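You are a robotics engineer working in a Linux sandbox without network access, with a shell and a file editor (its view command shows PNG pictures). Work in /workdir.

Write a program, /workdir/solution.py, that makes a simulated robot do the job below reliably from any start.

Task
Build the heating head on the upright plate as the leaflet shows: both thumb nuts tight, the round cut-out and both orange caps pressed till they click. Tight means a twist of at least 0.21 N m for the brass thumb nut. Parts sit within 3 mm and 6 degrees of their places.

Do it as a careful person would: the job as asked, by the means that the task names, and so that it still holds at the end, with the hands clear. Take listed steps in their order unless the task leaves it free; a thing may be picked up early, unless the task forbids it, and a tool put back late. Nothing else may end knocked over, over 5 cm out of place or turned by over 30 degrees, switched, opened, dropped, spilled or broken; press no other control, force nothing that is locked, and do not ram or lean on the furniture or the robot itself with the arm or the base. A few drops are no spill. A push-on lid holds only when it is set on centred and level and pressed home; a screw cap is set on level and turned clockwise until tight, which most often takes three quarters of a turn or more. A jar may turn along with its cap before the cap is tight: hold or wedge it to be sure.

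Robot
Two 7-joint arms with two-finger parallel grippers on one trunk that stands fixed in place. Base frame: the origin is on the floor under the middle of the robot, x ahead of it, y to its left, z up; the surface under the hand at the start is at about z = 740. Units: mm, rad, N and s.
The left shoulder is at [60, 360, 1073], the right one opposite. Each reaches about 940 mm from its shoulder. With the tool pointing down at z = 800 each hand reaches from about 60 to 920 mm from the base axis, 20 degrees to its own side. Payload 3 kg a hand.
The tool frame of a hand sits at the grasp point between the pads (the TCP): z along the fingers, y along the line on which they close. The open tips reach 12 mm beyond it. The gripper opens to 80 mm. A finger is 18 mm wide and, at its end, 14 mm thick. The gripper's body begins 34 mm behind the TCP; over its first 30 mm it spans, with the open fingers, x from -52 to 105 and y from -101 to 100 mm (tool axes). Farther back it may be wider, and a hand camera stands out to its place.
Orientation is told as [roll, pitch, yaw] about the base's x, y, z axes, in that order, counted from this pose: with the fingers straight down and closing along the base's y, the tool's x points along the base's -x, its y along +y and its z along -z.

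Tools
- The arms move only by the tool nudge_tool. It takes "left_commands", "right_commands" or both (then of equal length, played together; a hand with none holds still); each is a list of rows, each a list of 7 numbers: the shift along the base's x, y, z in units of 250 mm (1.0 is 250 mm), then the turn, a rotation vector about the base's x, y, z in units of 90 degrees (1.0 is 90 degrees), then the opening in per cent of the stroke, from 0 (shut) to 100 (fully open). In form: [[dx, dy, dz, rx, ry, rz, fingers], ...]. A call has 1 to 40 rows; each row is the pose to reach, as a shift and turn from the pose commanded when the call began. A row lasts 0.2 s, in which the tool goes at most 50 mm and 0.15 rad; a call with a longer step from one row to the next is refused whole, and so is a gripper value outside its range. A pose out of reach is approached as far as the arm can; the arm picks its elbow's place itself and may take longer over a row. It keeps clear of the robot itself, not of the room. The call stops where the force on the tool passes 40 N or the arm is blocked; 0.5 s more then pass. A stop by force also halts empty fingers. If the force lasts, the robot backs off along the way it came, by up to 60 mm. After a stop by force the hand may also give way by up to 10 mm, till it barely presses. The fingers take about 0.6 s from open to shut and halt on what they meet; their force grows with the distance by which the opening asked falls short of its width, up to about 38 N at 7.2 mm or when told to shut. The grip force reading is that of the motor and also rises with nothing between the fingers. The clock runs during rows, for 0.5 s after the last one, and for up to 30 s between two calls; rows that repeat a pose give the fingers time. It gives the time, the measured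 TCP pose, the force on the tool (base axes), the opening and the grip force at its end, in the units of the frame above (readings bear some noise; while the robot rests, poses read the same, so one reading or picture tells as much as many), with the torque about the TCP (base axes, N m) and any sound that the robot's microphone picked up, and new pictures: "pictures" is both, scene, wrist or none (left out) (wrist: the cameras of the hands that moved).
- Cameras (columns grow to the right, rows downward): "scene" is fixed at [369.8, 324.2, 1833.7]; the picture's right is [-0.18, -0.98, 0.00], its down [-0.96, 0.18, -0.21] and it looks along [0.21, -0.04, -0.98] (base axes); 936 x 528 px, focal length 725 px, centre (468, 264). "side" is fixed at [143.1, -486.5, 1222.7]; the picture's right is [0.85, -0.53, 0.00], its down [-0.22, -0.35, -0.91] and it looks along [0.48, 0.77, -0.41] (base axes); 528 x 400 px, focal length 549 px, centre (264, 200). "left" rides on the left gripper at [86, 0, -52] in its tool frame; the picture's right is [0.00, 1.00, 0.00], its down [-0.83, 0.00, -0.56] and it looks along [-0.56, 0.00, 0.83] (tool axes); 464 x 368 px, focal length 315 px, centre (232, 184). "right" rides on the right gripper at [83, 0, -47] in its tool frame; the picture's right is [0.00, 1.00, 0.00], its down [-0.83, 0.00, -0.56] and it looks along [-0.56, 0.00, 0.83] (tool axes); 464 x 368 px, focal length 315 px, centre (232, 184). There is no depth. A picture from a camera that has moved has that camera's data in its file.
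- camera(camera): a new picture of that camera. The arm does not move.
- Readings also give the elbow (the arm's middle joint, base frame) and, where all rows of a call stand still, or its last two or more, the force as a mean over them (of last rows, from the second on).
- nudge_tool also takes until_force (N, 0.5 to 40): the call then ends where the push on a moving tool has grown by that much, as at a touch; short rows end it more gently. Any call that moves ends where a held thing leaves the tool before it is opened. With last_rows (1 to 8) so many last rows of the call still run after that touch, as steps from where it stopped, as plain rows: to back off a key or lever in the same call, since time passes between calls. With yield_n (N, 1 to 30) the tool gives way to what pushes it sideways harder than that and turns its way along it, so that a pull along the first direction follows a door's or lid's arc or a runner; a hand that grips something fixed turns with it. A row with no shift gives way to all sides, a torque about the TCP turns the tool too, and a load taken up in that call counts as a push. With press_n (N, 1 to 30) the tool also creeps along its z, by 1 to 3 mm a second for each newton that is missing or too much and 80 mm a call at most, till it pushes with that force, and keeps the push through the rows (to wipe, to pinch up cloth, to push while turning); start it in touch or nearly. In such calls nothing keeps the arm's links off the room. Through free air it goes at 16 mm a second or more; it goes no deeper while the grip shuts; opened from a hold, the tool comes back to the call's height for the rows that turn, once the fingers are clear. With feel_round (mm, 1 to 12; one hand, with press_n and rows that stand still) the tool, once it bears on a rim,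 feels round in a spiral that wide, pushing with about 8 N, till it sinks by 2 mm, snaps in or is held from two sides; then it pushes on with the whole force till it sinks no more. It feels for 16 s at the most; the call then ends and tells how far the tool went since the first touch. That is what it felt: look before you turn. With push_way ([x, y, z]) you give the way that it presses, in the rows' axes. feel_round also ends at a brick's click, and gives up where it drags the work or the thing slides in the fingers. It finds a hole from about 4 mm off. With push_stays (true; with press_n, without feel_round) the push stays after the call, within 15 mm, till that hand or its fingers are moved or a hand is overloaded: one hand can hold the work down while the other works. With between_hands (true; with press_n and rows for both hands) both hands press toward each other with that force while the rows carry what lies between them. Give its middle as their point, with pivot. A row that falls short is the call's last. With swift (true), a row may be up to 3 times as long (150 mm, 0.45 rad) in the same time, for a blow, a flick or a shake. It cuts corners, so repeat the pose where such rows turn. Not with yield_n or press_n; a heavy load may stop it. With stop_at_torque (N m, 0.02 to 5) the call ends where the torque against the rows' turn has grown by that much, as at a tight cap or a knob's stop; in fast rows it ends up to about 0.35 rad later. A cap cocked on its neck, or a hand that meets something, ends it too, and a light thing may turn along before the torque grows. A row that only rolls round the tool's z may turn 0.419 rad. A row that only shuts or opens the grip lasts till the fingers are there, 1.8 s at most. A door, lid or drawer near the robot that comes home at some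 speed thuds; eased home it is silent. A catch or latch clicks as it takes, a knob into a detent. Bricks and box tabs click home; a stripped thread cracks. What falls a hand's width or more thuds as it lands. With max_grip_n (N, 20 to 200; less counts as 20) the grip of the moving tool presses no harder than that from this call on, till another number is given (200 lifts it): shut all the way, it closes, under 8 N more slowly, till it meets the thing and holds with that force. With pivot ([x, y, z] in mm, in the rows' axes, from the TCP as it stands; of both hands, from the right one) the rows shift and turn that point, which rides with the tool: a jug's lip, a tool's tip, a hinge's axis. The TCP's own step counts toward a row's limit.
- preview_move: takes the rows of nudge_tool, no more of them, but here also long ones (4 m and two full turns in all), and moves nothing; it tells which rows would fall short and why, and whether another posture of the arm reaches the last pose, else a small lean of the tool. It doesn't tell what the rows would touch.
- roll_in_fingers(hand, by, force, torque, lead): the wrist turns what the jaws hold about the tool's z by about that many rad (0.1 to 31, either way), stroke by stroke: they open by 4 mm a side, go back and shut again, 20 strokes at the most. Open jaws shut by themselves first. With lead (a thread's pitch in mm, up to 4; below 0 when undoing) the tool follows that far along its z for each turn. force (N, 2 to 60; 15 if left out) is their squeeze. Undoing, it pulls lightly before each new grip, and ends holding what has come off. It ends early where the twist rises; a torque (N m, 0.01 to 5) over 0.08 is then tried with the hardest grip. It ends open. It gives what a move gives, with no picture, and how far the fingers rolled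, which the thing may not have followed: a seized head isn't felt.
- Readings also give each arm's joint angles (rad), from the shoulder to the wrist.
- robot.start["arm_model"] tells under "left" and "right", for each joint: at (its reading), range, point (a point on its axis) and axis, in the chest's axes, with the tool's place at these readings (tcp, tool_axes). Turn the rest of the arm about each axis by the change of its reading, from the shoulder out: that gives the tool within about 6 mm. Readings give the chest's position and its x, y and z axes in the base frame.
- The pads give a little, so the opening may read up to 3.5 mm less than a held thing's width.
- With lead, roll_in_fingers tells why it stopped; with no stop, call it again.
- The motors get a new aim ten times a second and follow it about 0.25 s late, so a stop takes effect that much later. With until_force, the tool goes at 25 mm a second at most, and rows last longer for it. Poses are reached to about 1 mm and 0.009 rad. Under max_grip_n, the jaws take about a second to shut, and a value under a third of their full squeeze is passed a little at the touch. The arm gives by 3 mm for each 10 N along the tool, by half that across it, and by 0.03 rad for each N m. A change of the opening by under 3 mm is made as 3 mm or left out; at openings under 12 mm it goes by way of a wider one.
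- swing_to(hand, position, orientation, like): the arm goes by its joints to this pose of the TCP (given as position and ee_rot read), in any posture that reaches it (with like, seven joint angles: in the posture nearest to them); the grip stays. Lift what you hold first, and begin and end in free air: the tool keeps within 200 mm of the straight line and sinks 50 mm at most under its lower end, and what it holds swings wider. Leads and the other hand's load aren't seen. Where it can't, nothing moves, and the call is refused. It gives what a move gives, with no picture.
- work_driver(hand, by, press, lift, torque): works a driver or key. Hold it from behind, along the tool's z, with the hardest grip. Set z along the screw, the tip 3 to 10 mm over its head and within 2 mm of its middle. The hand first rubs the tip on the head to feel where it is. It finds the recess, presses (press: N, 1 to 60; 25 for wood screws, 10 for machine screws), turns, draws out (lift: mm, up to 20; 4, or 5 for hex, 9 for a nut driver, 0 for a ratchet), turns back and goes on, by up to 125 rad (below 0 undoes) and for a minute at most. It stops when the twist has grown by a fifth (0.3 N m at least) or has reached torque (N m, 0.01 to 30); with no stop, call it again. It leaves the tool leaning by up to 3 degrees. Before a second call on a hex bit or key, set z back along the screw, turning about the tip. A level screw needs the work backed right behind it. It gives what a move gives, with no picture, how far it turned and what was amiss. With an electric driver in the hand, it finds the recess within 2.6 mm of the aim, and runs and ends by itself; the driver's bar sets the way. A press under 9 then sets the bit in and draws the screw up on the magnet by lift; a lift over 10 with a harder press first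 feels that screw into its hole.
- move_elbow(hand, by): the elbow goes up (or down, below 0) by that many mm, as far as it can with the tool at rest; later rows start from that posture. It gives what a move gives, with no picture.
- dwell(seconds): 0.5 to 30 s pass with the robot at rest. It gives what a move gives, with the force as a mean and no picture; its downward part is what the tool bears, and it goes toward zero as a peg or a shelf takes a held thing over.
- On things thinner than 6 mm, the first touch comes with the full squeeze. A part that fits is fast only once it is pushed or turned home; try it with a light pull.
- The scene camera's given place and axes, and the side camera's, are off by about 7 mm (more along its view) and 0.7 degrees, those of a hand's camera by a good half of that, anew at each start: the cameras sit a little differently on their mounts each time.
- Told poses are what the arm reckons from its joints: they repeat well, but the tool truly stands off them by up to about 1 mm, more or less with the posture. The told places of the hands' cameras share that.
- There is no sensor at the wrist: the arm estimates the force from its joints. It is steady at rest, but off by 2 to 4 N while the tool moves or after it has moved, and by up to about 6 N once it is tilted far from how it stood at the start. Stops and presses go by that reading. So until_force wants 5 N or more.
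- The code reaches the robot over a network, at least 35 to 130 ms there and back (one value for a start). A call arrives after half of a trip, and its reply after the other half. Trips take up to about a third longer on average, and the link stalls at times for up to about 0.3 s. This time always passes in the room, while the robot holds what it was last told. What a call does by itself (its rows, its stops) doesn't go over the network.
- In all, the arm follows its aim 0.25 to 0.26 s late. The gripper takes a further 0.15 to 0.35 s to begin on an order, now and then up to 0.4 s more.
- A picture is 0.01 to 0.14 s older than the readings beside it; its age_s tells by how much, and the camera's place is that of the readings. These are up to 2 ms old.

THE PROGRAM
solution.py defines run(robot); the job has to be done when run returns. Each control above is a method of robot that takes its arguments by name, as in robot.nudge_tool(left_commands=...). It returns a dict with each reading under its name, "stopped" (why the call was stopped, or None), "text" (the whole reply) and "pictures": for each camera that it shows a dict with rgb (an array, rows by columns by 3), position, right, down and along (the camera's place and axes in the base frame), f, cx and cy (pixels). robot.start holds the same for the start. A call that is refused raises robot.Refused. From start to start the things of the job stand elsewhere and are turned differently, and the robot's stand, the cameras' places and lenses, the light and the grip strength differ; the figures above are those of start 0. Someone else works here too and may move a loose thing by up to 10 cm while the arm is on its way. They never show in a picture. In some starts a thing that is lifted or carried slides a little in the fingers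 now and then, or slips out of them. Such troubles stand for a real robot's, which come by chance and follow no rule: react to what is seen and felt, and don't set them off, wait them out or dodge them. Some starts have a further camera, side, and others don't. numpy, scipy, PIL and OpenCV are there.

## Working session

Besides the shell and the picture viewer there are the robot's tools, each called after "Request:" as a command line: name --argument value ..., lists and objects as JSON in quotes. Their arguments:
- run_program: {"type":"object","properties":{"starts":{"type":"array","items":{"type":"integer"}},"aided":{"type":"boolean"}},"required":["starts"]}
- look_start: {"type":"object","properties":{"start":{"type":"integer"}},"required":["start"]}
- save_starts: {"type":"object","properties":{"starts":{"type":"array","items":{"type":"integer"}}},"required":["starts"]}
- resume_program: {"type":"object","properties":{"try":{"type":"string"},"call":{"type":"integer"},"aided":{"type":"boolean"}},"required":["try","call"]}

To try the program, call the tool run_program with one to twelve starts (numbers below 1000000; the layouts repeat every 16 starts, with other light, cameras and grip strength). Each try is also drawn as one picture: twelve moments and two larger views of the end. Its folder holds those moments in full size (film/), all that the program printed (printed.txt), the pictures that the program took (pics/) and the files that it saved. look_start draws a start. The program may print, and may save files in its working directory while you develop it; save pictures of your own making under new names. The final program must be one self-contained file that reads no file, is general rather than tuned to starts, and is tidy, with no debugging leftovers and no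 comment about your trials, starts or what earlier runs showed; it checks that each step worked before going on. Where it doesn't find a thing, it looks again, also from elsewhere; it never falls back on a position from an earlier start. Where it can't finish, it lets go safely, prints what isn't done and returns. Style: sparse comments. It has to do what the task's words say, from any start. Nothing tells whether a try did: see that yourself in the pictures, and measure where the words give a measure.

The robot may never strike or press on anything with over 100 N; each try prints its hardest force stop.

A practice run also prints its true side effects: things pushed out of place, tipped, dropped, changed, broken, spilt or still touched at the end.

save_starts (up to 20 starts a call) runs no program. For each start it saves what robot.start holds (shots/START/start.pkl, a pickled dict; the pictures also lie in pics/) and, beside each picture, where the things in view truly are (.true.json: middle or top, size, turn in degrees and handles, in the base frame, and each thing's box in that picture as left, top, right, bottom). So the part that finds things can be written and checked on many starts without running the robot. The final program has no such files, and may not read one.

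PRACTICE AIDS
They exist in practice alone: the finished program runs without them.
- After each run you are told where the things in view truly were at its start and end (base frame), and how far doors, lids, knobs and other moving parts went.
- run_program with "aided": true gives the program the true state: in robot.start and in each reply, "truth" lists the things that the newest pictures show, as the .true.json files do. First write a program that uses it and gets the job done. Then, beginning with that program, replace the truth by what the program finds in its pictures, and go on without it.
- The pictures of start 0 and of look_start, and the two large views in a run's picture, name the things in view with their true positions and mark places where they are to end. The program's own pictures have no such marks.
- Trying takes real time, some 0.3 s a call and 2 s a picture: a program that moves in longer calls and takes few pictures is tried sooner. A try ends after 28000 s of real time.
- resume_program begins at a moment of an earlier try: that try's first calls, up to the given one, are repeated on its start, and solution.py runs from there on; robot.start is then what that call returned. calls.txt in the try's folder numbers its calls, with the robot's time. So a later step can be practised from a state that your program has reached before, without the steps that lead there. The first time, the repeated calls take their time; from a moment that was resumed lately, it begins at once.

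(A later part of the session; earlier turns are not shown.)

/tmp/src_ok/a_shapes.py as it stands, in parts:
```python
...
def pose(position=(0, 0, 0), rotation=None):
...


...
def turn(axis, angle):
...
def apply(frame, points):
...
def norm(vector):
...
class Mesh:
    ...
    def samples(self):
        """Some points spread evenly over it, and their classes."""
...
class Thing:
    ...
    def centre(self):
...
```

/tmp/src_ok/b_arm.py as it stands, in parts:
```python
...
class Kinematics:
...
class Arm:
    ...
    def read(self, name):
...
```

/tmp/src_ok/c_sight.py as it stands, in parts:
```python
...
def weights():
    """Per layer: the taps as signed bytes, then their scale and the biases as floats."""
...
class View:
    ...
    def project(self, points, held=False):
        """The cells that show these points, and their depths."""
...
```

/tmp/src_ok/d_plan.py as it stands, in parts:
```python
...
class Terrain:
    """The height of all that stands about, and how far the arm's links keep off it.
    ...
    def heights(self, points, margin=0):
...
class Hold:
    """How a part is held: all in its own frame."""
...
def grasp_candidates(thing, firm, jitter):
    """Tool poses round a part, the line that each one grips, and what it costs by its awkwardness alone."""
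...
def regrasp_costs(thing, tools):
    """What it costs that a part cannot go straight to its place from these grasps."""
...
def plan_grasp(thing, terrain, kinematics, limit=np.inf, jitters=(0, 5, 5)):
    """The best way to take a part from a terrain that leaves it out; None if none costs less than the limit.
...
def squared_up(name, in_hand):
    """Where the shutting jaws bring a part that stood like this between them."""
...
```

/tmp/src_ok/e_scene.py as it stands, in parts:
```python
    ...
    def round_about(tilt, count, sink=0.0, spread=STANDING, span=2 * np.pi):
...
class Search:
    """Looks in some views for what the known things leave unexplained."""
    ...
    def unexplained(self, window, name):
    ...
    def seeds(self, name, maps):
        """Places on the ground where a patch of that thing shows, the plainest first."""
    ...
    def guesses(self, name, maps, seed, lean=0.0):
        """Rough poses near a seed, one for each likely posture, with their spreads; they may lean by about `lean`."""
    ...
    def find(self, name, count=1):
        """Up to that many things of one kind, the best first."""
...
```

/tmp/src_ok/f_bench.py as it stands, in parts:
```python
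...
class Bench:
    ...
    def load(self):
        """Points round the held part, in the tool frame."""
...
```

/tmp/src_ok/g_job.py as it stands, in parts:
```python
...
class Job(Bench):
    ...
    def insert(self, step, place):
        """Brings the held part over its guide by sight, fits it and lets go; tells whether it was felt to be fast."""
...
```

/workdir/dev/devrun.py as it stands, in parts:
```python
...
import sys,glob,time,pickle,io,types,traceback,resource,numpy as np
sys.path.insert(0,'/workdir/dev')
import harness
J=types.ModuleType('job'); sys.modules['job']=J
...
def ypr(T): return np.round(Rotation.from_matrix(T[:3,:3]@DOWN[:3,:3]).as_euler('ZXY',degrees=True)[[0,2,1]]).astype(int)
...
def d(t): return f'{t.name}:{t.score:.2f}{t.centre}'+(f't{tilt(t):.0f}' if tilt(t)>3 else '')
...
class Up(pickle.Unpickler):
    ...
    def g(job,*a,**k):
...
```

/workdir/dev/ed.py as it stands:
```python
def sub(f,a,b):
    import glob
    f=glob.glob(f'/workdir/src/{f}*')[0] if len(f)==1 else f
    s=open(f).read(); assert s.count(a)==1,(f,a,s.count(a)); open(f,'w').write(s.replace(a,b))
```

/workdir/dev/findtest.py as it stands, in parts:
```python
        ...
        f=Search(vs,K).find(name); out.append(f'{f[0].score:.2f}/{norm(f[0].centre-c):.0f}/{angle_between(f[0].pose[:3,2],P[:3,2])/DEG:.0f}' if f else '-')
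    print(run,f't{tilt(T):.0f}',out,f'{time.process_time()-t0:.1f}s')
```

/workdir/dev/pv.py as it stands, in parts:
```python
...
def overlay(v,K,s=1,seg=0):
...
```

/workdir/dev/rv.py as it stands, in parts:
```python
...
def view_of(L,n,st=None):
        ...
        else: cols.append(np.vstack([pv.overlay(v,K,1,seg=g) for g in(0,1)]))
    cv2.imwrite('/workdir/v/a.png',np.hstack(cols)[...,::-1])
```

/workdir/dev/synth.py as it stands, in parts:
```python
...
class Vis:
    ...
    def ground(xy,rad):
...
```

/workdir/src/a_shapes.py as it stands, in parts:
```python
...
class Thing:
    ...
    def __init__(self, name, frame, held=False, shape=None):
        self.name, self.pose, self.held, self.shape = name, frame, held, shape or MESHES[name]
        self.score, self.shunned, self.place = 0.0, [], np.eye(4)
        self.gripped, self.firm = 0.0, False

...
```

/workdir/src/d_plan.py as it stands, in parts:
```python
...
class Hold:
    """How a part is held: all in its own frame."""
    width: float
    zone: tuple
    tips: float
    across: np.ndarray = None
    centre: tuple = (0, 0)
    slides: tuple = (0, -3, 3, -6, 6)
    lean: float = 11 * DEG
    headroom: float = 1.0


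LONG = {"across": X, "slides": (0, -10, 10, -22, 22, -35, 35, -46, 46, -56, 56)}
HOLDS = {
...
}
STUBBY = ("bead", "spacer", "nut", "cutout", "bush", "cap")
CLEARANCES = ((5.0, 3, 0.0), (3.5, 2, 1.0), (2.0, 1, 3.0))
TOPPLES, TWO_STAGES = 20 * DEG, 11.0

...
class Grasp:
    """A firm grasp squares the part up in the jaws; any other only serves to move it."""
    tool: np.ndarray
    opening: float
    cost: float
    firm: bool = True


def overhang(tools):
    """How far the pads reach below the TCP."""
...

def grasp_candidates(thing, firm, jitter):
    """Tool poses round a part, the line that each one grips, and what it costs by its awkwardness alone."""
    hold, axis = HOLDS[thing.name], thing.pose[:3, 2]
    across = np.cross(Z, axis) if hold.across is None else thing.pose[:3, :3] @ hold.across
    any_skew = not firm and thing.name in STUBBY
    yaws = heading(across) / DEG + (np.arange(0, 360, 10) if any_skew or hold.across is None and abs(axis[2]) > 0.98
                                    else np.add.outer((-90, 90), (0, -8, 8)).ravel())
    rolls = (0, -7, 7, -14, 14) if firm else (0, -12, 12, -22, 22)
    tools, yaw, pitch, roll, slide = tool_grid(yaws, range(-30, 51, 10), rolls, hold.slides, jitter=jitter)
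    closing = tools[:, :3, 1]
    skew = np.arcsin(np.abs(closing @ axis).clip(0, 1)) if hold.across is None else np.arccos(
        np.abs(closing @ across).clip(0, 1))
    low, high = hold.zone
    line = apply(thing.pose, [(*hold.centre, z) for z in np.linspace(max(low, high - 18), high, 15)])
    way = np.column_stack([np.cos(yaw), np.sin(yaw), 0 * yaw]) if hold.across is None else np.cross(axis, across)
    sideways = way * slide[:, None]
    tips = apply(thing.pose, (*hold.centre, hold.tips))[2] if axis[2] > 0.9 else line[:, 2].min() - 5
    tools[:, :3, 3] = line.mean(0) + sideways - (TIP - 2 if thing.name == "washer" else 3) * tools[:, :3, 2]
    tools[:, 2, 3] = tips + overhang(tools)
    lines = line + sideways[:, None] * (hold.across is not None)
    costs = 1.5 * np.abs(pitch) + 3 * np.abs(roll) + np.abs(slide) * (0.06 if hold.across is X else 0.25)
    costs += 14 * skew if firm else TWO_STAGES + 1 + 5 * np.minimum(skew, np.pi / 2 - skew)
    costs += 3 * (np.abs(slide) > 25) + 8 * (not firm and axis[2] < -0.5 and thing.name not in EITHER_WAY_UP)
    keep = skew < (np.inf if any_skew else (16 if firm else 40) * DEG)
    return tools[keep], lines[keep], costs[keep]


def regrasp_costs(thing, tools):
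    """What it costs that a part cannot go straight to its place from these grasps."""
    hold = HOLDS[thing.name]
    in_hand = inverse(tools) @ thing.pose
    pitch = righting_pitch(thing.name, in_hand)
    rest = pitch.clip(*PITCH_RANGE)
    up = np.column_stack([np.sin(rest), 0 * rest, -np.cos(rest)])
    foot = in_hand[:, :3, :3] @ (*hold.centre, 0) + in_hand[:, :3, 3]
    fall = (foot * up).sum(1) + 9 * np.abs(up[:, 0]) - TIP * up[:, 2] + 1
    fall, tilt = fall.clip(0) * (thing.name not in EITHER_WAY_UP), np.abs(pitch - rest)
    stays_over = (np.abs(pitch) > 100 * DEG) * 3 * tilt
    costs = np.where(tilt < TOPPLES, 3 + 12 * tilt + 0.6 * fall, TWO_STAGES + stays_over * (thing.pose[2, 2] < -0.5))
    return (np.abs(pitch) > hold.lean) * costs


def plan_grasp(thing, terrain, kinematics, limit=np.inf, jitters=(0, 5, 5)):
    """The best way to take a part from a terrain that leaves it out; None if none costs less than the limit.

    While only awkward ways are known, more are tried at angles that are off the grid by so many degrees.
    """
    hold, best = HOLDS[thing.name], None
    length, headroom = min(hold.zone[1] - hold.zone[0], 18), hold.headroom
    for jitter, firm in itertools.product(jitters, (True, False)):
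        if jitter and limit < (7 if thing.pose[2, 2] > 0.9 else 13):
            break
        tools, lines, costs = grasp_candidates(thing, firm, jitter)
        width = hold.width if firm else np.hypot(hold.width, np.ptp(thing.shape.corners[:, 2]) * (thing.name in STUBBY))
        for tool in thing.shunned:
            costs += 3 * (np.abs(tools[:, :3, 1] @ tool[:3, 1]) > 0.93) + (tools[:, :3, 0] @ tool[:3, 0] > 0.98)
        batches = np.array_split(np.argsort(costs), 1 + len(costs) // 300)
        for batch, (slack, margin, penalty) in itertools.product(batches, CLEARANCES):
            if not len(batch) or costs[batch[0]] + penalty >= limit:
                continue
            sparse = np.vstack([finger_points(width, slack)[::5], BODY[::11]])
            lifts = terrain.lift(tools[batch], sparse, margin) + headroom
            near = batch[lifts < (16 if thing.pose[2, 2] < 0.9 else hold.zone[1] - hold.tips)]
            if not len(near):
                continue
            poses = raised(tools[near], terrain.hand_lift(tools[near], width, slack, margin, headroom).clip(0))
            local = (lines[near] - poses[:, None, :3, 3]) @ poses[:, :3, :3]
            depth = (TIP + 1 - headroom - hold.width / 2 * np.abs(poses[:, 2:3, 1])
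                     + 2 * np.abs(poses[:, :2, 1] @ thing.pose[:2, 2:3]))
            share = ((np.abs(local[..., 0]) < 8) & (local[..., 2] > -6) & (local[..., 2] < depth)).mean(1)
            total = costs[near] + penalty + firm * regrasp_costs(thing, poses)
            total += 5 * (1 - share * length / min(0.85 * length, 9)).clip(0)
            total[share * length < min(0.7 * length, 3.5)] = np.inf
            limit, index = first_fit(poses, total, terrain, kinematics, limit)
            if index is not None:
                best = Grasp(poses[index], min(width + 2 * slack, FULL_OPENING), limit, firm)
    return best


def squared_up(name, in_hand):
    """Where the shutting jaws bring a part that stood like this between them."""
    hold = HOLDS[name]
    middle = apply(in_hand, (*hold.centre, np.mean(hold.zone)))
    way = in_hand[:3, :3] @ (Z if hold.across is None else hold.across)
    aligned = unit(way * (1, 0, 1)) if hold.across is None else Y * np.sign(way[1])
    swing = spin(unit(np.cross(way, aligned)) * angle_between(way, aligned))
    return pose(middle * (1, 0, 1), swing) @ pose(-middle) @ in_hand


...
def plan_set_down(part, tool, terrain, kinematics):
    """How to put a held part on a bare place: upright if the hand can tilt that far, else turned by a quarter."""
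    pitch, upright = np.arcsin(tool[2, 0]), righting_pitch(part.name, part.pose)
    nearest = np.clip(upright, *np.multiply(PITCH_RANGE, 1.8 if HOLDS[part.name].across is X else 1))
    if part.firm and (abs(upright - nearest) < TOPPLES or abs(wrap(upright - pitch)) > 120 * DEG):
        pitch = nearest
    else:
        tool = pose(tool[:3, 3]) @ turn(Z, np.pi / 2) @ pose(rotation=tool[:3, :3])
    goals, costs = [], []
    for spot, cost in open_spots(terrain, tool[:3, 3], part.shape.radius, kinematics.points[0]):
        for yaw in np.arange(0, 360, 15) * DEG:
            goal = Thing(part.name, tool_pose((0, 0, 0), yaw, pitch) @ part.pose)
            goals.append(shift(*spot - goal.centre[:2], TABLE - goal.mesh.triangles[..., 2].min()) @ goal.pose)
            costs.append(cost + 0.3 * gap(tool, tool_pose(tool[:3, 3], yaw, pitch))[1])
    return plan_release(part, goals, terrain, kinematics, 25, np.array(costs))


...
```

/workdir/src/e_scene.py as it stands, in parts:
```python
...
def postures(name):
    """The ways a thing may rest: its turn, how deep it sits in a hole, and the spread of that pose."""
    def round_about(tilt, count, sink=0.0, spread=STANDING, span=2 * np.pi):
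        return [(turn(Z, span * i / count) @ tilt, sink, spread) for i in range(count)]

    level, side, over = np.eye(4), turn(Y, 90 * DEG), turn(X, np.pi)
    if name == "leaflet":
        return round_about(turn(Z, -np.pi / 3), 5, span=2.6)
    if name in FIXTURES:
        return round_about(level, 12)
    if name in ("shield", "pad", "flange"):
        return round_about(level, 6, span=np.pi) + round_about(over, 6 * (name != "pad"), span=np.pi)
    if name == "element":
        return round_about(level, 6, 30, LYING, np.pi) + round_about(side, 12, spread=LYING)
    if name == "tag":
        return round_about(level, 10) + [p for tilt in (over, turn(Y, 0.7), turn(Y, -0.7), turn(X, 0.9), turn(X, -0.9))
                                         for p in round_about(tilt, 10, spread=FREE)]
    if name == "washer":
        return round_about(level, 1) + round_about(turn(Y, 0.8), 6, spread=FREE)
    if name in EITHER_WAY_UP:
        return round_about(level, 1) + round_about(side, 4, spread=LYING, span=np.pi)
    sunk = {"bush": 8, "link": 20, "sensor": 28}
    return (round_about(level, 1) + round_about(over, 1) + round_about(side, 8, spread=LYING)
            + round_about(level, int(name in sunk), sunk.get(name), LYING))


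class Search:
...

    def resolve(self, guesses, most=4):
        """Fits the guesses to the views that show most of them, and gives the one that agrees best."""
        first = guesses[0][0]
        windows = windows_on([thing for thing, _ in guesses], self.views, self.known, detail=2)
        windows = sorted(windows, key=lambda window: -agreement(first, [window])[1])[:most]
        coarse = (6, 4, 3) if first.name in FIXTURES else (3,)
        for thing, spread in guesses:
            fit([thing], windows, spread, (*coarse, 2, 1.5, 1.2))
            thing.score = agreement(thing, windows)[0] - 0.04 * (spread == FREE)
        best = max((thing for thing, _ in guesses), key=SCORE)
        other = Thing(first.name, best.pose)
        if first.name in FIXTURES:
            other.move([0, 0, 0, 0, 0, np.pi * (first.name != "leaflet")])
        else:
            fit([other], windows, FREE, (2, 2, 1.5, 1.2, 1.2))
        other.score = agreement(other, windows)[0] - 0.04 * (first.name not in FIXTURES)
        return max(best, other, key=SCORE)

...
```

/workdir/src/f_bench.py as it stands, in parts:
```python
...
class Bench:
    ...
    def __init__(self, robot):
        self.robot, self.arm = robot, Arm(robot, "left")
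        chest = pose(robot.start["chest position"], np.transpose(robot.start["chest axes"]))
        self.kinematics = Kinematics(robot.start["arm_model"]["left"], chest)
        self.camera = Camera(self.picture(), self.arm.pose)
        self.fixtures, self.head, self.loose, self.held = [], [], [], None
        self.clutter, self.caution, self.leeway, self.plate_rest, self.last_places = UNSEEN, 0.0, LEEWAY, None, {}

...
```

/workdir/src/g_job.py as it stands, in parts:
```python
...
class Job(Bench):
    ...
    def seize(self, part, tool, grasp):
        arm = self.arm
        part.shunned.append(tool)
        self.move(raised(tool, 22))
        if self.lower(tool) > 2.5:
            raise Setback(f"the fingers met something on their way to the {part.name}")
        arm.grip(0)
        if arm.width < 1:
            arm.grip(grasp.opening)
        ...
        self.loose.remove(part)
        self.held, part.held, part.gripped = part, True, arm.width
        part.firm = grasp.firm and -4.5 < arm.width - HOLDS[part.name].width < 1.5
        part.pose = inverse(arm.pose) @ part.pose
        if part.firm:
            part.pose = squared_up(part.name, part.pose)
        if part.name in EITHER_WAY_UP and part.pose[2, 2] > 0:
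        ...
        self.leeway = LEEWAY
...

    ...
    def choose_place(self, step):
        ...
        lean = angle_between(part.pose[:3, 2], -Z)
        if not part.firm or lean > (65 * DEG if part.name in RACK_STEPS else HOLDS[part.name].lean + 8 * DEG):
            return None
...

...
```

```bash
cd /workdir/dev; cat > /tmp/e.py <<'E'
import sys; sys.path.insert(0,'/workdir/dev')
from ed import sub
sub('e','''        return round_about(level, 10) + [p for tilt in (over, turn(Y, 0.7), turn(Y, -0.7), turn(X, 0.9), turn(X, -0.9))
                                         for p in round_about(tilt, 10, spread=FREE)]
''','''        tilts = over, turn(Y, 0.7), turn(Y, -0.7), *[turn(X, roll) for roll in (-1.8, -0.9, 0.9, 1.8)]
        return round_about(level, 10) + [option for tilt in tilts for option in round_about(tilt, 10, spread=FREE)]
''')
sub('e','''        return round_about(level, 1) + round_about(turn(Y, 0.8), 6, spread=FREE)
''','''        return (round_about(level, 1) + round_about(turn(Y, 0.8), 6, spread=FREE)
                + round_about(side, 4, spread=FREE, span=np.pi))
''')
sub('e','''    def resolve(self, guesses, most=4):''','''    def doubt(self, thing):
        """What speaks against a freely fitted pose, the more so if it sinks into what it should rest on."""
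        points = apply(thing.pose, thing.shape.samples[0])
        return 0.04 * np.clip(np.quantile(self.ground.heights(points) - points[:, 2], 0.85), 1, 5)

    def resolve(self, guesses, most=4):''')
sub('e','- 0.04 * (spread == FREE)','- self.doubt(thing) * (spread == FREE)')
sub('e','- 0.04 * (first.name not in FIXTURES)','- self.doubt(other) * (first.name not in FIXTURES)')
sub('d','''    """How a part is held: all in its own frame."""''','''    """How a part is held, in its own frame. It can be fitted if it leans by less than `lean` in the jaws,
    and rights itself if it is put down leaning by less than `settles`."""''')
sub('d','''    headroom: float = 1.0

''','''    headroom: float = 1.0
    settles: float = 20 * DEG

''')
sub('d','''STUBBY = (''','''TAG_END_TO_END = Hold(46, (0, 5), 1.5, -X, (-15, 0), (0,), lean=-np.pi, settles=50 * DEG)
STUBBY = (''')
sub('d','TOPPLES, TWO_STAGES = 20 * DEG, 11.0','TWO_STAGES = 11.0')
sub('d','''    firm: bool = True

''','''    firm: bool = True
    hold: Hold = None

''')
sub('d','def grasp_candidates(thing, firm, jitter):','def grasp_candidates(thing, hold, firm, jitter):')
sub('d','''    hold, axis = HOLDS[thing.name], thing.pose[:3, 2]
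''','''    axis = thing.pose[:3, 2]
''')
sub('d','def regrasp_costs(thing, tools):','def regrasp_costs(thing, hold, tools):')
sub('d','''    hold = HOLDS[thing.name]
    in_hand = inverse''','''    in_hand = inverse''')
sub('d','''    stays_over = (np.abs(pitch) > 100 * DEG) * 3 * tilt
    costs = np.where(tilt < TOPPLES, 3 + 12 * tilt + 0.6 * fall, TWO_STAGES + stays_over * (thing.pose[2, 2] < -0.5))
''','''    stays_over = (np.abs(pitch) > 100 * DEG) * (thing.pose[2, 2] < -0.5) * 3 * tilt
    costs = np.where(tilt < hold.settles, 3 + 4.2 * tilt / hold.settles + 0.6 * fall, TWO_STAGES + stays_over)
''')
sub('d','''    hold, best = HOLDS[thing.name], None
    length, headroom = min(hold.zone[1] - hold.zone[0], 18), hold.headroom
    for jitter, firm in itertools.product(jitters, (True, False)):
        if jitter and limit < (7 if thing.pose[2, 2] > 0.9 else 13):
            break
        tools, lines, costs = grasp_candidates(thing, firm, jitter)
''','''    ways, best = [(HOLDS[thing.name], True), (HOLDS[thing.name], False)], None
    if thing.name == "tag" and thing.pose[2, 2] < 0.85:
        ways.append((TAG_END_TO_END, True))
    for jitter, (hold, firm) in itertools.product(jitters, ways):
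        if jitter and limit < (7 if thing.pose[2, 2] > 0.9 else 13):
            break
        length, headroom = min(hold.zone[1] - hold.zone[0], 18), hold.headroom
        tools, lines, costs = grasp_candidates(thing, hold, firm, jitter)
''')
sub('d','regrasp_costs(thing, poses)','regrasp_costs(thing, hold, poses)')
sub('d','FULL_OPENING), limit, firm)','FULL_OPENING), limit, firm, hold)')
sub('d','def squared_up(name, in_hand):','def squared_up(hold, in_hand):')
sub('d','''    hold = HOLDS[name]
''','')
sub('d','1.8 if HOLDS[part.name].across is X else 1','1.8 if part.hold.across is X else 1')
sub('d','abs(upright - nearest) < TOPPLES','abs(upright - nearest) < part.hold.settles')
sub('g','''        self.held, part.held, part.gripped = part, True, arm.width
        part.firm = grasp.firm and -4.5 < arm.width - HOLDS[part.name].width < 1.5
''','''        self.held, part.held, part.hold, part.gripped = part, True, grasp.hold, arm.width
        part.firm = grasp.firm and -4.5 < arm.width - part.hold.width < 1.5
''')
sub('g','squared_up(part.name, part.pose)','squared_up(part.hold, part.pose)')
sub('g','HOLDS[part.name].lean + 8 * DEG','part.hold.lean + 8 * DEG')
sub('a','self.gripped, self.firm = 0.0, False','self.hold, self.gripped, self.firm = None, 0.0, False')
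E
python3 /tmp/e.py; grep -n "squared_up\|grasp_candidates\|regrasp_costs\|plan_set_down" *.py | cut -c1-120
cp weights.txt weights_n7.txt; python3 build.py n8.pkl; cp weights.txt weights_n8.txt; cp weights_n7.txt weights.txt
cat > tagtest.py <<'E'
from devrun import *
import rv
cases=[('040_start230',[(358,363),(382,385),(388,391),(519,522),(545,553)]),('040_start225',[(376,379),(395,400)]),('040_start227',[(339,342)]),('040_start232',[(351,354)])]
for net in sys.argv[1:]:
    J.WEIGHTS=open(f'weights_{net}.txt').read(); J.weights.cache_clear()
    for run,pairs in cases:
        L=harness.load(run,False); st=L[0][1]; Kin=Kinematics(st['arm_model']['left'],pose(st['chest position'],np.transpose(st['chest axes'])))
        for ns in pairs:
            V=[rv.view_of(L,n) for n in ns]; K=[t for t in V[-1][1] if t.name not in HOLDS or t.name not in('tag','sensor') and t.score>.6]; V=[v for v,_ in V]
            x=[x for x in V[-1].truth if x['name'].endswith('tag')][0]; S=Search(V,K); t0=time.process_time(); f=S.find('tag',2); o=S.find('sensor',2)+S.find('nut',2)
            f=[t for t in f if norm(t.centre-x['centre'])<15]; g=f and plan_grasp(f[0],Terrain(K),Kin)
            print(net,run,ns,x['tilt'],[d(t)+str(t.centre-x['centre']) for t in f],[d(t) for t in o if norm(t.centre-x['centre'])<25],g and (ypr(g.tool),round(g.cost,1),g.firm,g.hold.width),f'{time.process_time()-t0:.1f}s')
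E
python3 tagtest.py n7 n8
```

```text
fake.py:67:                        H=inverse(s.T)@t.pose; Q=squared_up(t.name,H); firm=gap(H,Q)[1]<.35; t.pose=Q if firm
t10.py:13:        H=inverse(g.tool)@t.pose; t.pose=H; t.firm=g.firm; t.gripped=HOLDS[n].width-1; r=plan_set_down(t,g.too
111908 115685Traceback (most recent call last):
  File "/workdir/dev/tagtest.py", line 10, in <module>
    x=[x for x in V[-1].truth if x['name'].endswith('tag')][0]; S=Search(V,K); t0=time.process_time(); f=S.find('tag',2); o=S.find('sensor',2)+S.find('nut',2)
                                                                                                         ~~~~~~^^^^^^^^^
  File "/workdir/src/e_scene.py", line 143, in find
    tried += [found[-1].centre] * (found[-1].score > 0.5)
             ~~~~~~~~~~~~~~~~~~~^~~~~~~~~~~~~~~~~~~~~~~~~
TypeError: can't multiply sequence by non-int of type 'numpy.bool'
```

```bash
cd /workdir/dev; cat > /tmp/e.py <<'E'
import sys; sys.path.insert(0,'/workdir/dev')
from ed import sub
sub('e','''                        tried += [found[-1].centre] * (found[-1].score > 0.5)
''','''                        if found[-1].score > 0.5:
                            tried.append(found[-1].centre)
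''')
sub('e','''        return 0.04 * np.clip(np.quantile(self.ground.heights(points) - points[:, 2], 0.85), 1, 5)''','''        return 0.04 * float(np.clip(np.quantile(self.ground.heights(points) - points[:, 2], 0.85), 1, 5))''')
sub('fake.py','squared_up(t.name,H)','squared_up(HOLDS[t.name],H)')
E
python3 /tmp/e.py; python3 tagtest.py n7 n8
```

```text
n7 040_start230 (358, 363) 50 ['tag:0.77[552.9 263.  756.3]t48[ 0.9  0.  -0.7]'] [] (array([-103,   40,    0]), np.float64(7.7), True, 46) 0.8s
n7 040_start230 (382, 385) 103 ['tag:0.52[444.8 154.8 745.9]t103[-0.2 -0.2 -1.1]'] [] (array([14, 10,  0]), np.float64(11.6), True, 46) 0.8s
n7 040_start230 (388, 391) 103 ['tag:0.48[445.  154.6 746. ]t103[ 0.  -0.4 -1. ]'] [] (array([13, 10,  0]), np.float64(11.7), True, 46) 1.0s
n7 040_start230 (519, 522) 103 ['tag:0.55[445.  155.1 745.7]t103[-0.   0.1 -1.3]'] [] (array([14, 10,  0]), np.float64(11.7), True, 46) 0.7s
n7 040_start230 (545, 553) 103 ['tag:0.61[444.5 155.5 745.5]t102[-0.5  0.5 -1.5]'] [] (array([14, 10,  0]), np.float64(11.4), True, 46) 0.8s
n7 040_start225 (376, 379) 0 ['tag:0.82[667.5 160.2 753. ]t3[-0.5  0.2  0. ]'] [] (array([-179,  -10,    0]), np.float64(3.6), True, 15.5) 0.7s
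n7 040_start225 (395, 400) 0 ['tag:0.90[544.6 160.4 745. ][-0.4  0.4  0. ]'] [] (array([-91,   0,   0]), np.float64(0.0), True, 15.5) 0.7s
n7 040_start227 (339, 342) 0 ['tag:0.81[561.6  33.3 747.8]t168[-0.4  0.3 -5.2]'] [] (array([-5,  0,  0]), np.float64(19.1), True, 15.5) 2.1s
n7 040_start232 (351, 354) 18 ['tag:0.75[646.8 217.4 754.3]t174[ 0.8  0.4 -5.7]'] [] (array([-170,   42,    0]), np.float64(20.4), True, 15.5) 2.2s
n8 040_start230 (358, 363) 50 ['tag:0.78[552.9 263.1 756.5]t47[ 0.9  0.1 -0.5]'] [] (array([-103,   40,    0]), np.float64(7.5), True, 46) 0.7s
n8 040_start230 (382, 385) 103 ['tag:0.47[444.8 154.8 745.8]t104[-0.2 -0.2 -1.2]'] [] (array([14, 10,  0]), np.float64(11.7), True, 46) 0.7s
n8 040_start230 (388, 391) 103 ['tag:0.45[445.  154.8 746. ]t103[ 0.  -0.2 -1. ]'] [] (array([13, 10,  0]), np.float64(11.7), True, 46) 0.9s
n8 040_start230 (519, 522) 103 ['tag:0.51[445.  155.4 746. ]t103[-0.   0.4 -1. ]'] [] (array([14, 10,  0]), np.float64(11.6), True, 46) 0.7s
n8 040_start230 (545, 553) 103 ['tag:0.61[444.5 155.5 745.6]t102[-0.5  0.5 -1.4]'] [] (array([14, 10,  0]), np.float64(11.4), True, 46) 0.8s
n8 040_start225 (376, 379) 0 ['tag:0.87[667.6 160.2 753.1][-0.4  0.2  0.1]'] [] (array([2, 0, 0]), np.float64(3.0), True, 15.5) 0.7s
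n8 040_start225 (395, 400) 0 ['tag:0.91[544.6 160.5 745. ][-0.4  0.5 -0. ]'] [] (array([-91,   0,   0]), np.float64(0.0), True, 15.5) 0.7s
n8 040_start227 (339, 342) 0 ['tag:0.89[562.2  33.5 753. ][ 0.2  0.5 -0. ]'] [] (array([-6,  0,  0]), np.float64(0.0), True, 15.5) 0.7s
n8 040_start232 (351, 354) 18 ['tag:0.75[647.  217.5 754.6]t175[ 1.   0.5 -5.4]'] [] (array([-166,  -20,    0]), np.float64(20.3), True, 15.5) 2.2s
```

```bash
cd /workdir/dev; cat > /tmp/t.py <<'E'
import sys; sys.path.insert(0,'/workdir/dev')
from devrun import *
import rv,pv
rows=[]
for run,ns in (('040_start227',(339,342)),('040_start232',(351,354)),('040_start230',(388,391))):
    L=harness.load(run,False); V=[rv.view_of(L,n) for n in ns]; K=[t for t in V[-1][1] if t.name not in HOLDS or t.name not in('tag','sensor') and t.score>.6]; V=[v for v,_ in V]
    S=Search(V,K); f=S.find('tag',1)[0]; print([d(t) for t in K if t.name=='board'],d(f),S.doubt(f)); p=apply(f.pose,f.shape.samples[0]); print(np.sort(S.ground.heights(p)-p[:,2])[::5])
    maps=[S.unexplained(w,'tag') for w in S.windows]; G=S.guesses('tag',maps,S.seeds('tag',maps)[0]); S.resolve(G); print([d(t) for t,_ in G])
    row=[]
    for v in V:
        c=(v.project(f.centre[None])[0][0]*2).astype(int).clip(60,(404,308))
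        for g in (0,1):
            im=pv.overlay(v,K+[f],3,seg=g); row.append(im[3*(c[1]-60):3*(c[1]+60),3*(c[0]-60):3*(c[0]+60)])
    rows.append(np.hstack(row))
cv2.imwrite('/workdir/v/a.png',np.vstack(rows)[...,::-1])
E
python3 /tmp/t.py
```

```text
['board:0.80[552.1  24.8 750.5]'] tag:0.81[561.6  33.3 747.8]t168 0.04825251513744411
[-8.7 -6.8 -5.3 -4.1 -2.7 -1.5 -0.6 -0.1  0.8  1.6]
['tag:0.43[563.1  37.  753.7]t89', 'tag:0.76[562.   32.8 752.3]t13', 'tag:0.42[558.4  34.  753. ]', 'tag:0.81[561.6  33.3 747.8]t168', 'tag:0.55[559.6  36.8 762.7]t34', 'tag:0.43[562.7  36.2 752.1]t84', 'tag:0.43[562.9  36.1 752.2]t85', 'tag:0.43[562.5  35.5 751.4]t83', 'tag:0.28[559.7  35.1 753.6]t97', 'tag:0.28[562.1  34.1 754.3]t110', 'tag:0.29[561.9  34.2 754.2]t109']
['board:0.77[652.2 174.9 750.6]'] tag:0.75[646.8 217.4 754.3]t174 0.04
[-12.8 -11.6 -10.6  -9.9  -8.9  -6.9  -4.6  -3.6  -2.2  -0.5]
['tag:0.50[647.8 217.1 758.2]t106', 'tag:0.74[647.  217.3 753.9]t174', 'tag:0.37[643.9 217.4 758.6]t39', 'tag:0.38[642.6 217.5 753.3]', 'tag:0.53[650.6 216.9 763.2]t28', 'tag:0.49[647.2 218.6 756.8]t93', 'tag:0.49[647.6 218.5 756.9]t92', 'tag:0.49[647.5 218.5 756.6]t92', 'tag:0.49[647.7 217.2 757.8]t104', 'tag:0.50[648.1 216.9 758.2]t103', 'tag:0.31[644.6 217.9 757.6]t115']
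['board:0.78[552.6 224.5 750.6]'] tag:0.48[445.  154.7 745.8]t103 0.04
[-15.1 -12.  -10.5  -9.3  -7.8  -6.3  -4.   -1.8  -0.3   0.4]
['tag:0.48[445.  154.6 745.8]t103', 'tag:0.37[441.6 153.9 747.2]t59', 'tag:0.31[450.2 151.1 757.7]t41', 'tag:0.48[445.  154.6 745.9]t103', 'tag:0.37[441.8 153.7 747.2]t59', 'tag:0.37[440.9 154.2 746.4]t58', 'tag:0.32[441.8 154.2 744.7]t106', 'tag:0.33[441.7 154.1 744.7]t104', 'tag:0.29[445.5 152.  758.8]t40']
```

View /workdir/v/a.png

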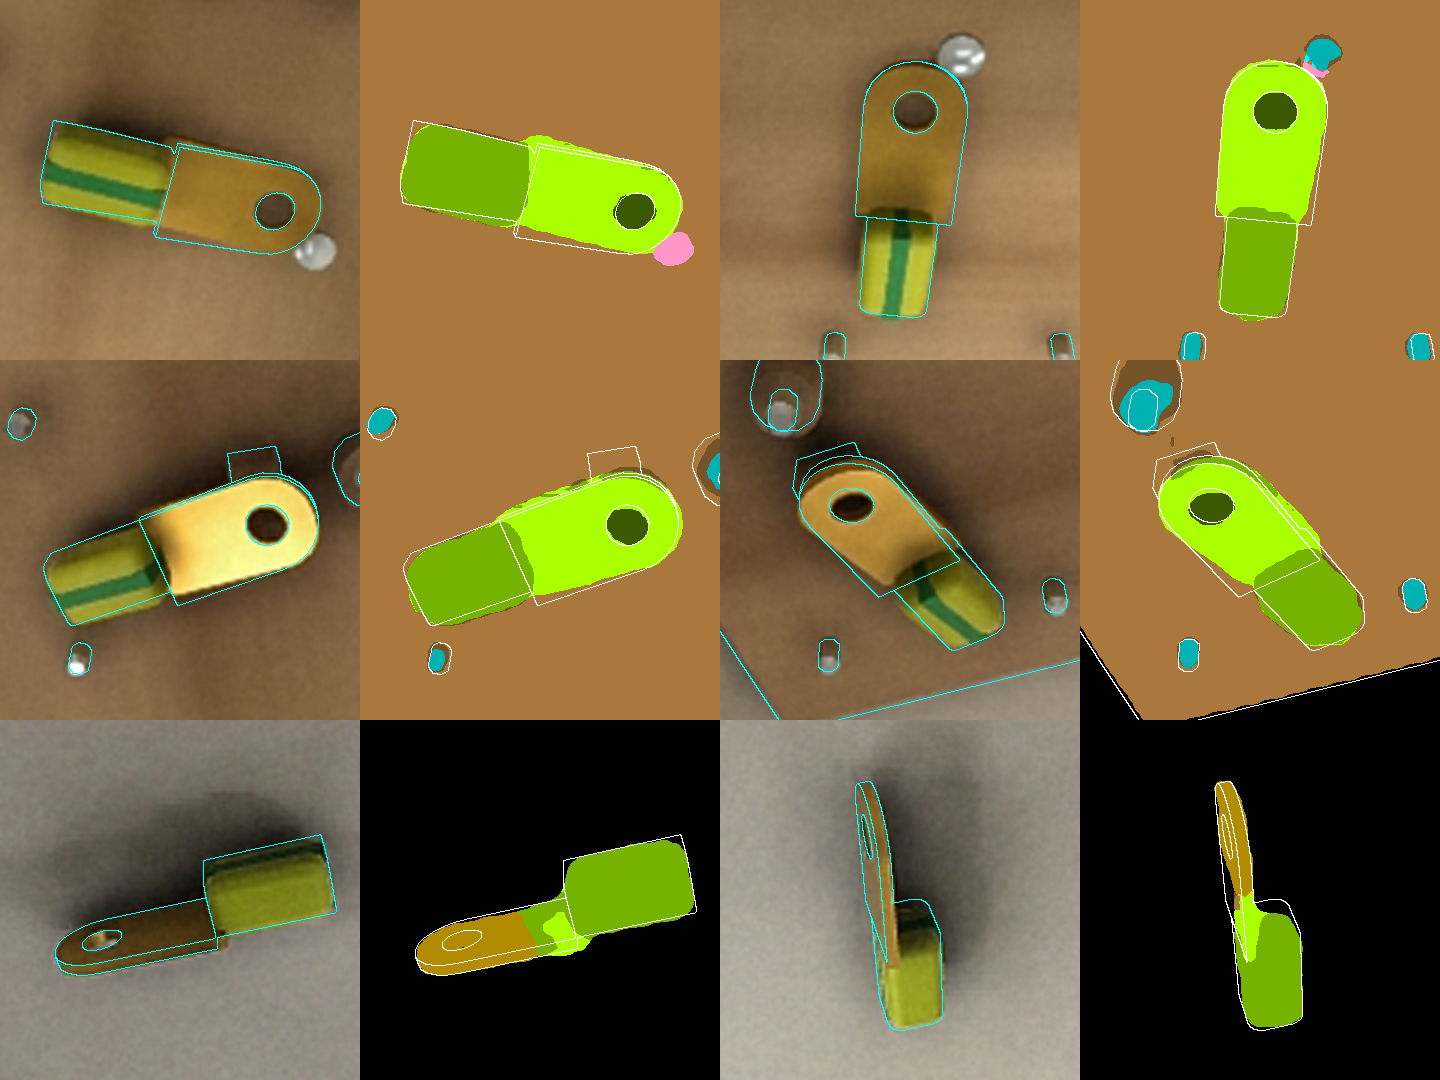

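```bash
cd /workdir; ls; ls dev | head -80; awk 'length>120' src/*.py | head; wc -l src/*.py; diff -r /tmp/src_ok src | head -150
```

```text
bk
data
dev
lib0.py
mont.py
pics
runs
shots
solution.py
src
start0
v
S.py
__pycache__
ba.py
bk
build.py
devrun.py
dims.py
ed.py
fake.py
findtest.py
geo.py
harness.py
joblab.py
jt.py
lab_survey.py
leaflet.png
lg
lib.py
lying.py
mc.py
mech.py
mech2.py
mk
n1.pkl
n2.log
n2.pkl
n3.log
n3.pkl
n4.pkl
n5.log
n5.pkl
n5a.pkl
n6.log
n6.pkl
n7.log
n7.pkl
n8.log
n8.pkl
net.py
ovl.py
pics.py
pv.py
q.py
reallab.py
rs.py
rv.py
seg.py
show.py
synth.py
t0.002.pkl
t0.003.pkl
t0.006.pkl
t0.008.pkl
t1.py
t10.py
t11.py
t2.py
t3.py
t4.py
t5.py
t6.py
t7.py
t8.py
t9.py
tagtest.py
tex.py
topmap.py
weights.txt
weights_n4.txt
weights_n6.txt
weights_n7.txt
weights_n8.txt
   336 src/a_shapes.py
   148 src/b_arm.py
   274 src/c_sight.py
   413 src/d_plan.py
   204 src/e_scene.py
   278 src/f_bench.py
   320 src/g_job.py
  1973 total
diff -r /tmp/src_ok/a_shapes.py src/a_shapes.py
290c290
<         self.gripped, self.firm = 0.0, False
---
>         self.hold, self.gripped, self.firm = None, 0.0, False
diff -r /tmp/src_ok/d_plan.py src/d_plan.py
191c191,192
<     """How a part is held: all in its own frame."""
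---
>     """How a part is held, in its own frame. It can be fitted if it leans by less than `lean` in the jaws,
>     and rights itself if it is put down leaning by less than `settles`."""
199a201
>     settles: float = 20 * DEG
213a216
> TAG_END_TO_END = Hold(46, (0, 5), 1.5, -X, (-15, 0), (0,), lean=-np.pi, settles=50 * DEG)
216c219
< TOPPLES, TWO_STAGES = 20 * DEG, 11.0
---
> TWO_STAGES = 11.0
225a229
>     hold: Hold = None
241c245
< def grasp_candidates(thing, firm, jitter):
---
> def grasp_candidates(thing, hold, firm, jitter):
243c247
<     hold, axis = HOLDS[thing.name], thing.pose[:3, 2]
---
>     axis = thing.pose[:3, 2]
268c272
< def regrasp_costs(thing, tools):
---
> def regrasp_costs(thing, hold, tools):
270d273
<     hold = HOLDS[thing.name]
278,279c281,282
<     stays_over = (np.abs(pitch) > 100 * DEG) * 3 * tilt
<     costs = np.where(tilt < TOPPLES, 3 + 12 * tilt + 0.6 * fall, TWO_STAGES + stays_over * (thing.pose[2, 2] < -0.5))
---
>     stays_over = (np.abs(pitch) > 100 * DEG) * (thing.pose[2, 2] < -0.5) * 3 * tilt
>     costs = np.where(tilt < hold.settles, 3 + 4.2 * tilt / hold.settles + 0.6 * fall, TWO_STAGES + stays_over)
288,290c291,294
<     hold, best = HOLDS[thing.name], None
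<     length, headroom = min(hold.zone[1] - hold.zone[0], 18), hold.headroom
<     for jitter, firm in itertools.product(jitters, (True, False)):
---
>     ways, best = [(HOLDS[thing.name], True), (HOLDS[thing.name], False)], None
>     if thing.name == "tag" and thing.pose[2, 2] < 0.85:
>         ways.append((TAG_END_TO_END, True))
>     for jitter, (hold, firm) in itertools.product(jitters, ways):
293c297,298
<         tools, lines, costs = grasp_candidates(thing, firm, jitter)
---
>         length, headroom = min(hold.zone[1] - hold.zone[0], 18), hold.headroom
>         tools, lines, costs = grasp_candidates(thing, hold, firm, jitter)
311c316
<             total = costs[near] + penalty + firm * regrasp_costs(thing, poses)
---
>             total = costs[near] + penalty + firm * regrasp_costs(thing, hold, poses)
316c321
<                 best = Grasp(poses[index], min(width + 2 * slack, FULL_OPENING), limit, firm)
---
>                 best = Grasp(poses[index], min(width + 2 * slack, FULL_OPENING), limit, firm, hold)
320c325
< def squared_up(name, in_hand):
---
> def squared_up(hold, in_hand):
322d326
<     hold = HOLDS[name]
360,361c364,365
<     nearest = np.clip(upright, *np.multiply(PITCH_RANGE, 1.8 if HOLDS[part.name].across is X else 1))
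<     if part.firm and (abs(upright - nearest) < TOPPLES or abs(wrap(upright - pitch)) > 120 * DEG):
---
>     nearest = np.clip(upright, *np.multiply(PITCH_RANGE, 1.8 if part.hold.across is X else 1))
>     if part.firm and (abs(upright - nearest) < part.hold.settles or abs(wrap(upright - pitch)) > 120 * DEG):
diff -r /tmp/src_ok/e_scene.py src/e_scene.py
26,27c26,27
<         return round_about(level, 10) + [p for tilt in (over, turn(Y, 0.7), turn(Y, -0.7), turn(X, 0.9), turn(X, -0.9))
<                                          for p in round_about(tilt, 10, spread=FREE)]
---
>         tilts = over, turn(Y, 0.7), turn(Y, -0.7), *[turn(X, roll) for roll in (-1.8, -0.9, 0.9, 1.8)]
>         return round_about(level, 10) + [option for tilt in tilts for option in round_about(tilt, 10, spread=FREE)]
29c29,30
<         return round_about(level, 1) + round_about(turn(Y, 0.8), 6, spread=FREE)
---
>         return (round_about(level, 1) + round_about(turn(Y, 0.8), 6, spread=FREE)
>                 + round_about(side, 4, spread=FREE, span=np.pi))
106a108,112
>     def doubt(self, thing):
>         """What speaks against a freely fitted pose, the more so if it sinks into what it should rest on."""
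>         points = apply(thing.pose, thing.shape.samples[0])
>         return 0.04 * float(np.clip(np.quantile(self.ground.heights(points) - points[:, 2], 0.85), 1, 5))
> 
115c121
<             thing.score = agreement(thing, windows)[0] - 0.04 * (spread == FREE)
---
>             thing.score = agreement(thing, windows)[0] - self.doubt(thing) * (spread == FREE)
122c128
<         other.score = agreement(other, windows)[0] - 0.04 * (first.name not in FIXTURES)
---
>         other.score = agreement(other, windows)[0] - self.doubt(other) * (first.name not in FIXTURES)
137c143,144
<                         tried += [found[-1].centre] * (found[-1].score > 0.5)
---
>                         if found[-1].score > 0.5:
>                             tried.append(found[-1].centre)
diff -r /tmp/src_ok/g_job.py src/g_job.py
93,94c93,94
<         self.held, part.held, part.gripped = part, True, arm.width
<         part.firm = grasp.firm and -4.5 < arm.width - HOLDS[part.name].width < 1.5
---
>         self.held, part.held, part.hold, part.gripped = part, True, grasp.hold, arm.width
>         part.firm = grasp.firm and -4.5 < arm.width - part.hold.width < 1.5
97c97
<             part.pose = squared_up(part.name, part.pose)
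---
>             part.pose = squared_up(part.hold, part.pose)
150c150
<         if not part.firm or lean > (65 * DEG if part.name in RACK_STEPS else HOLDS[part.name].lean + 8 * DEG):
---
>         if not part.firm or lean > (65 * DEG if part.name in RACK_STEPS else part.hold.lean + 8 * DEG):
```

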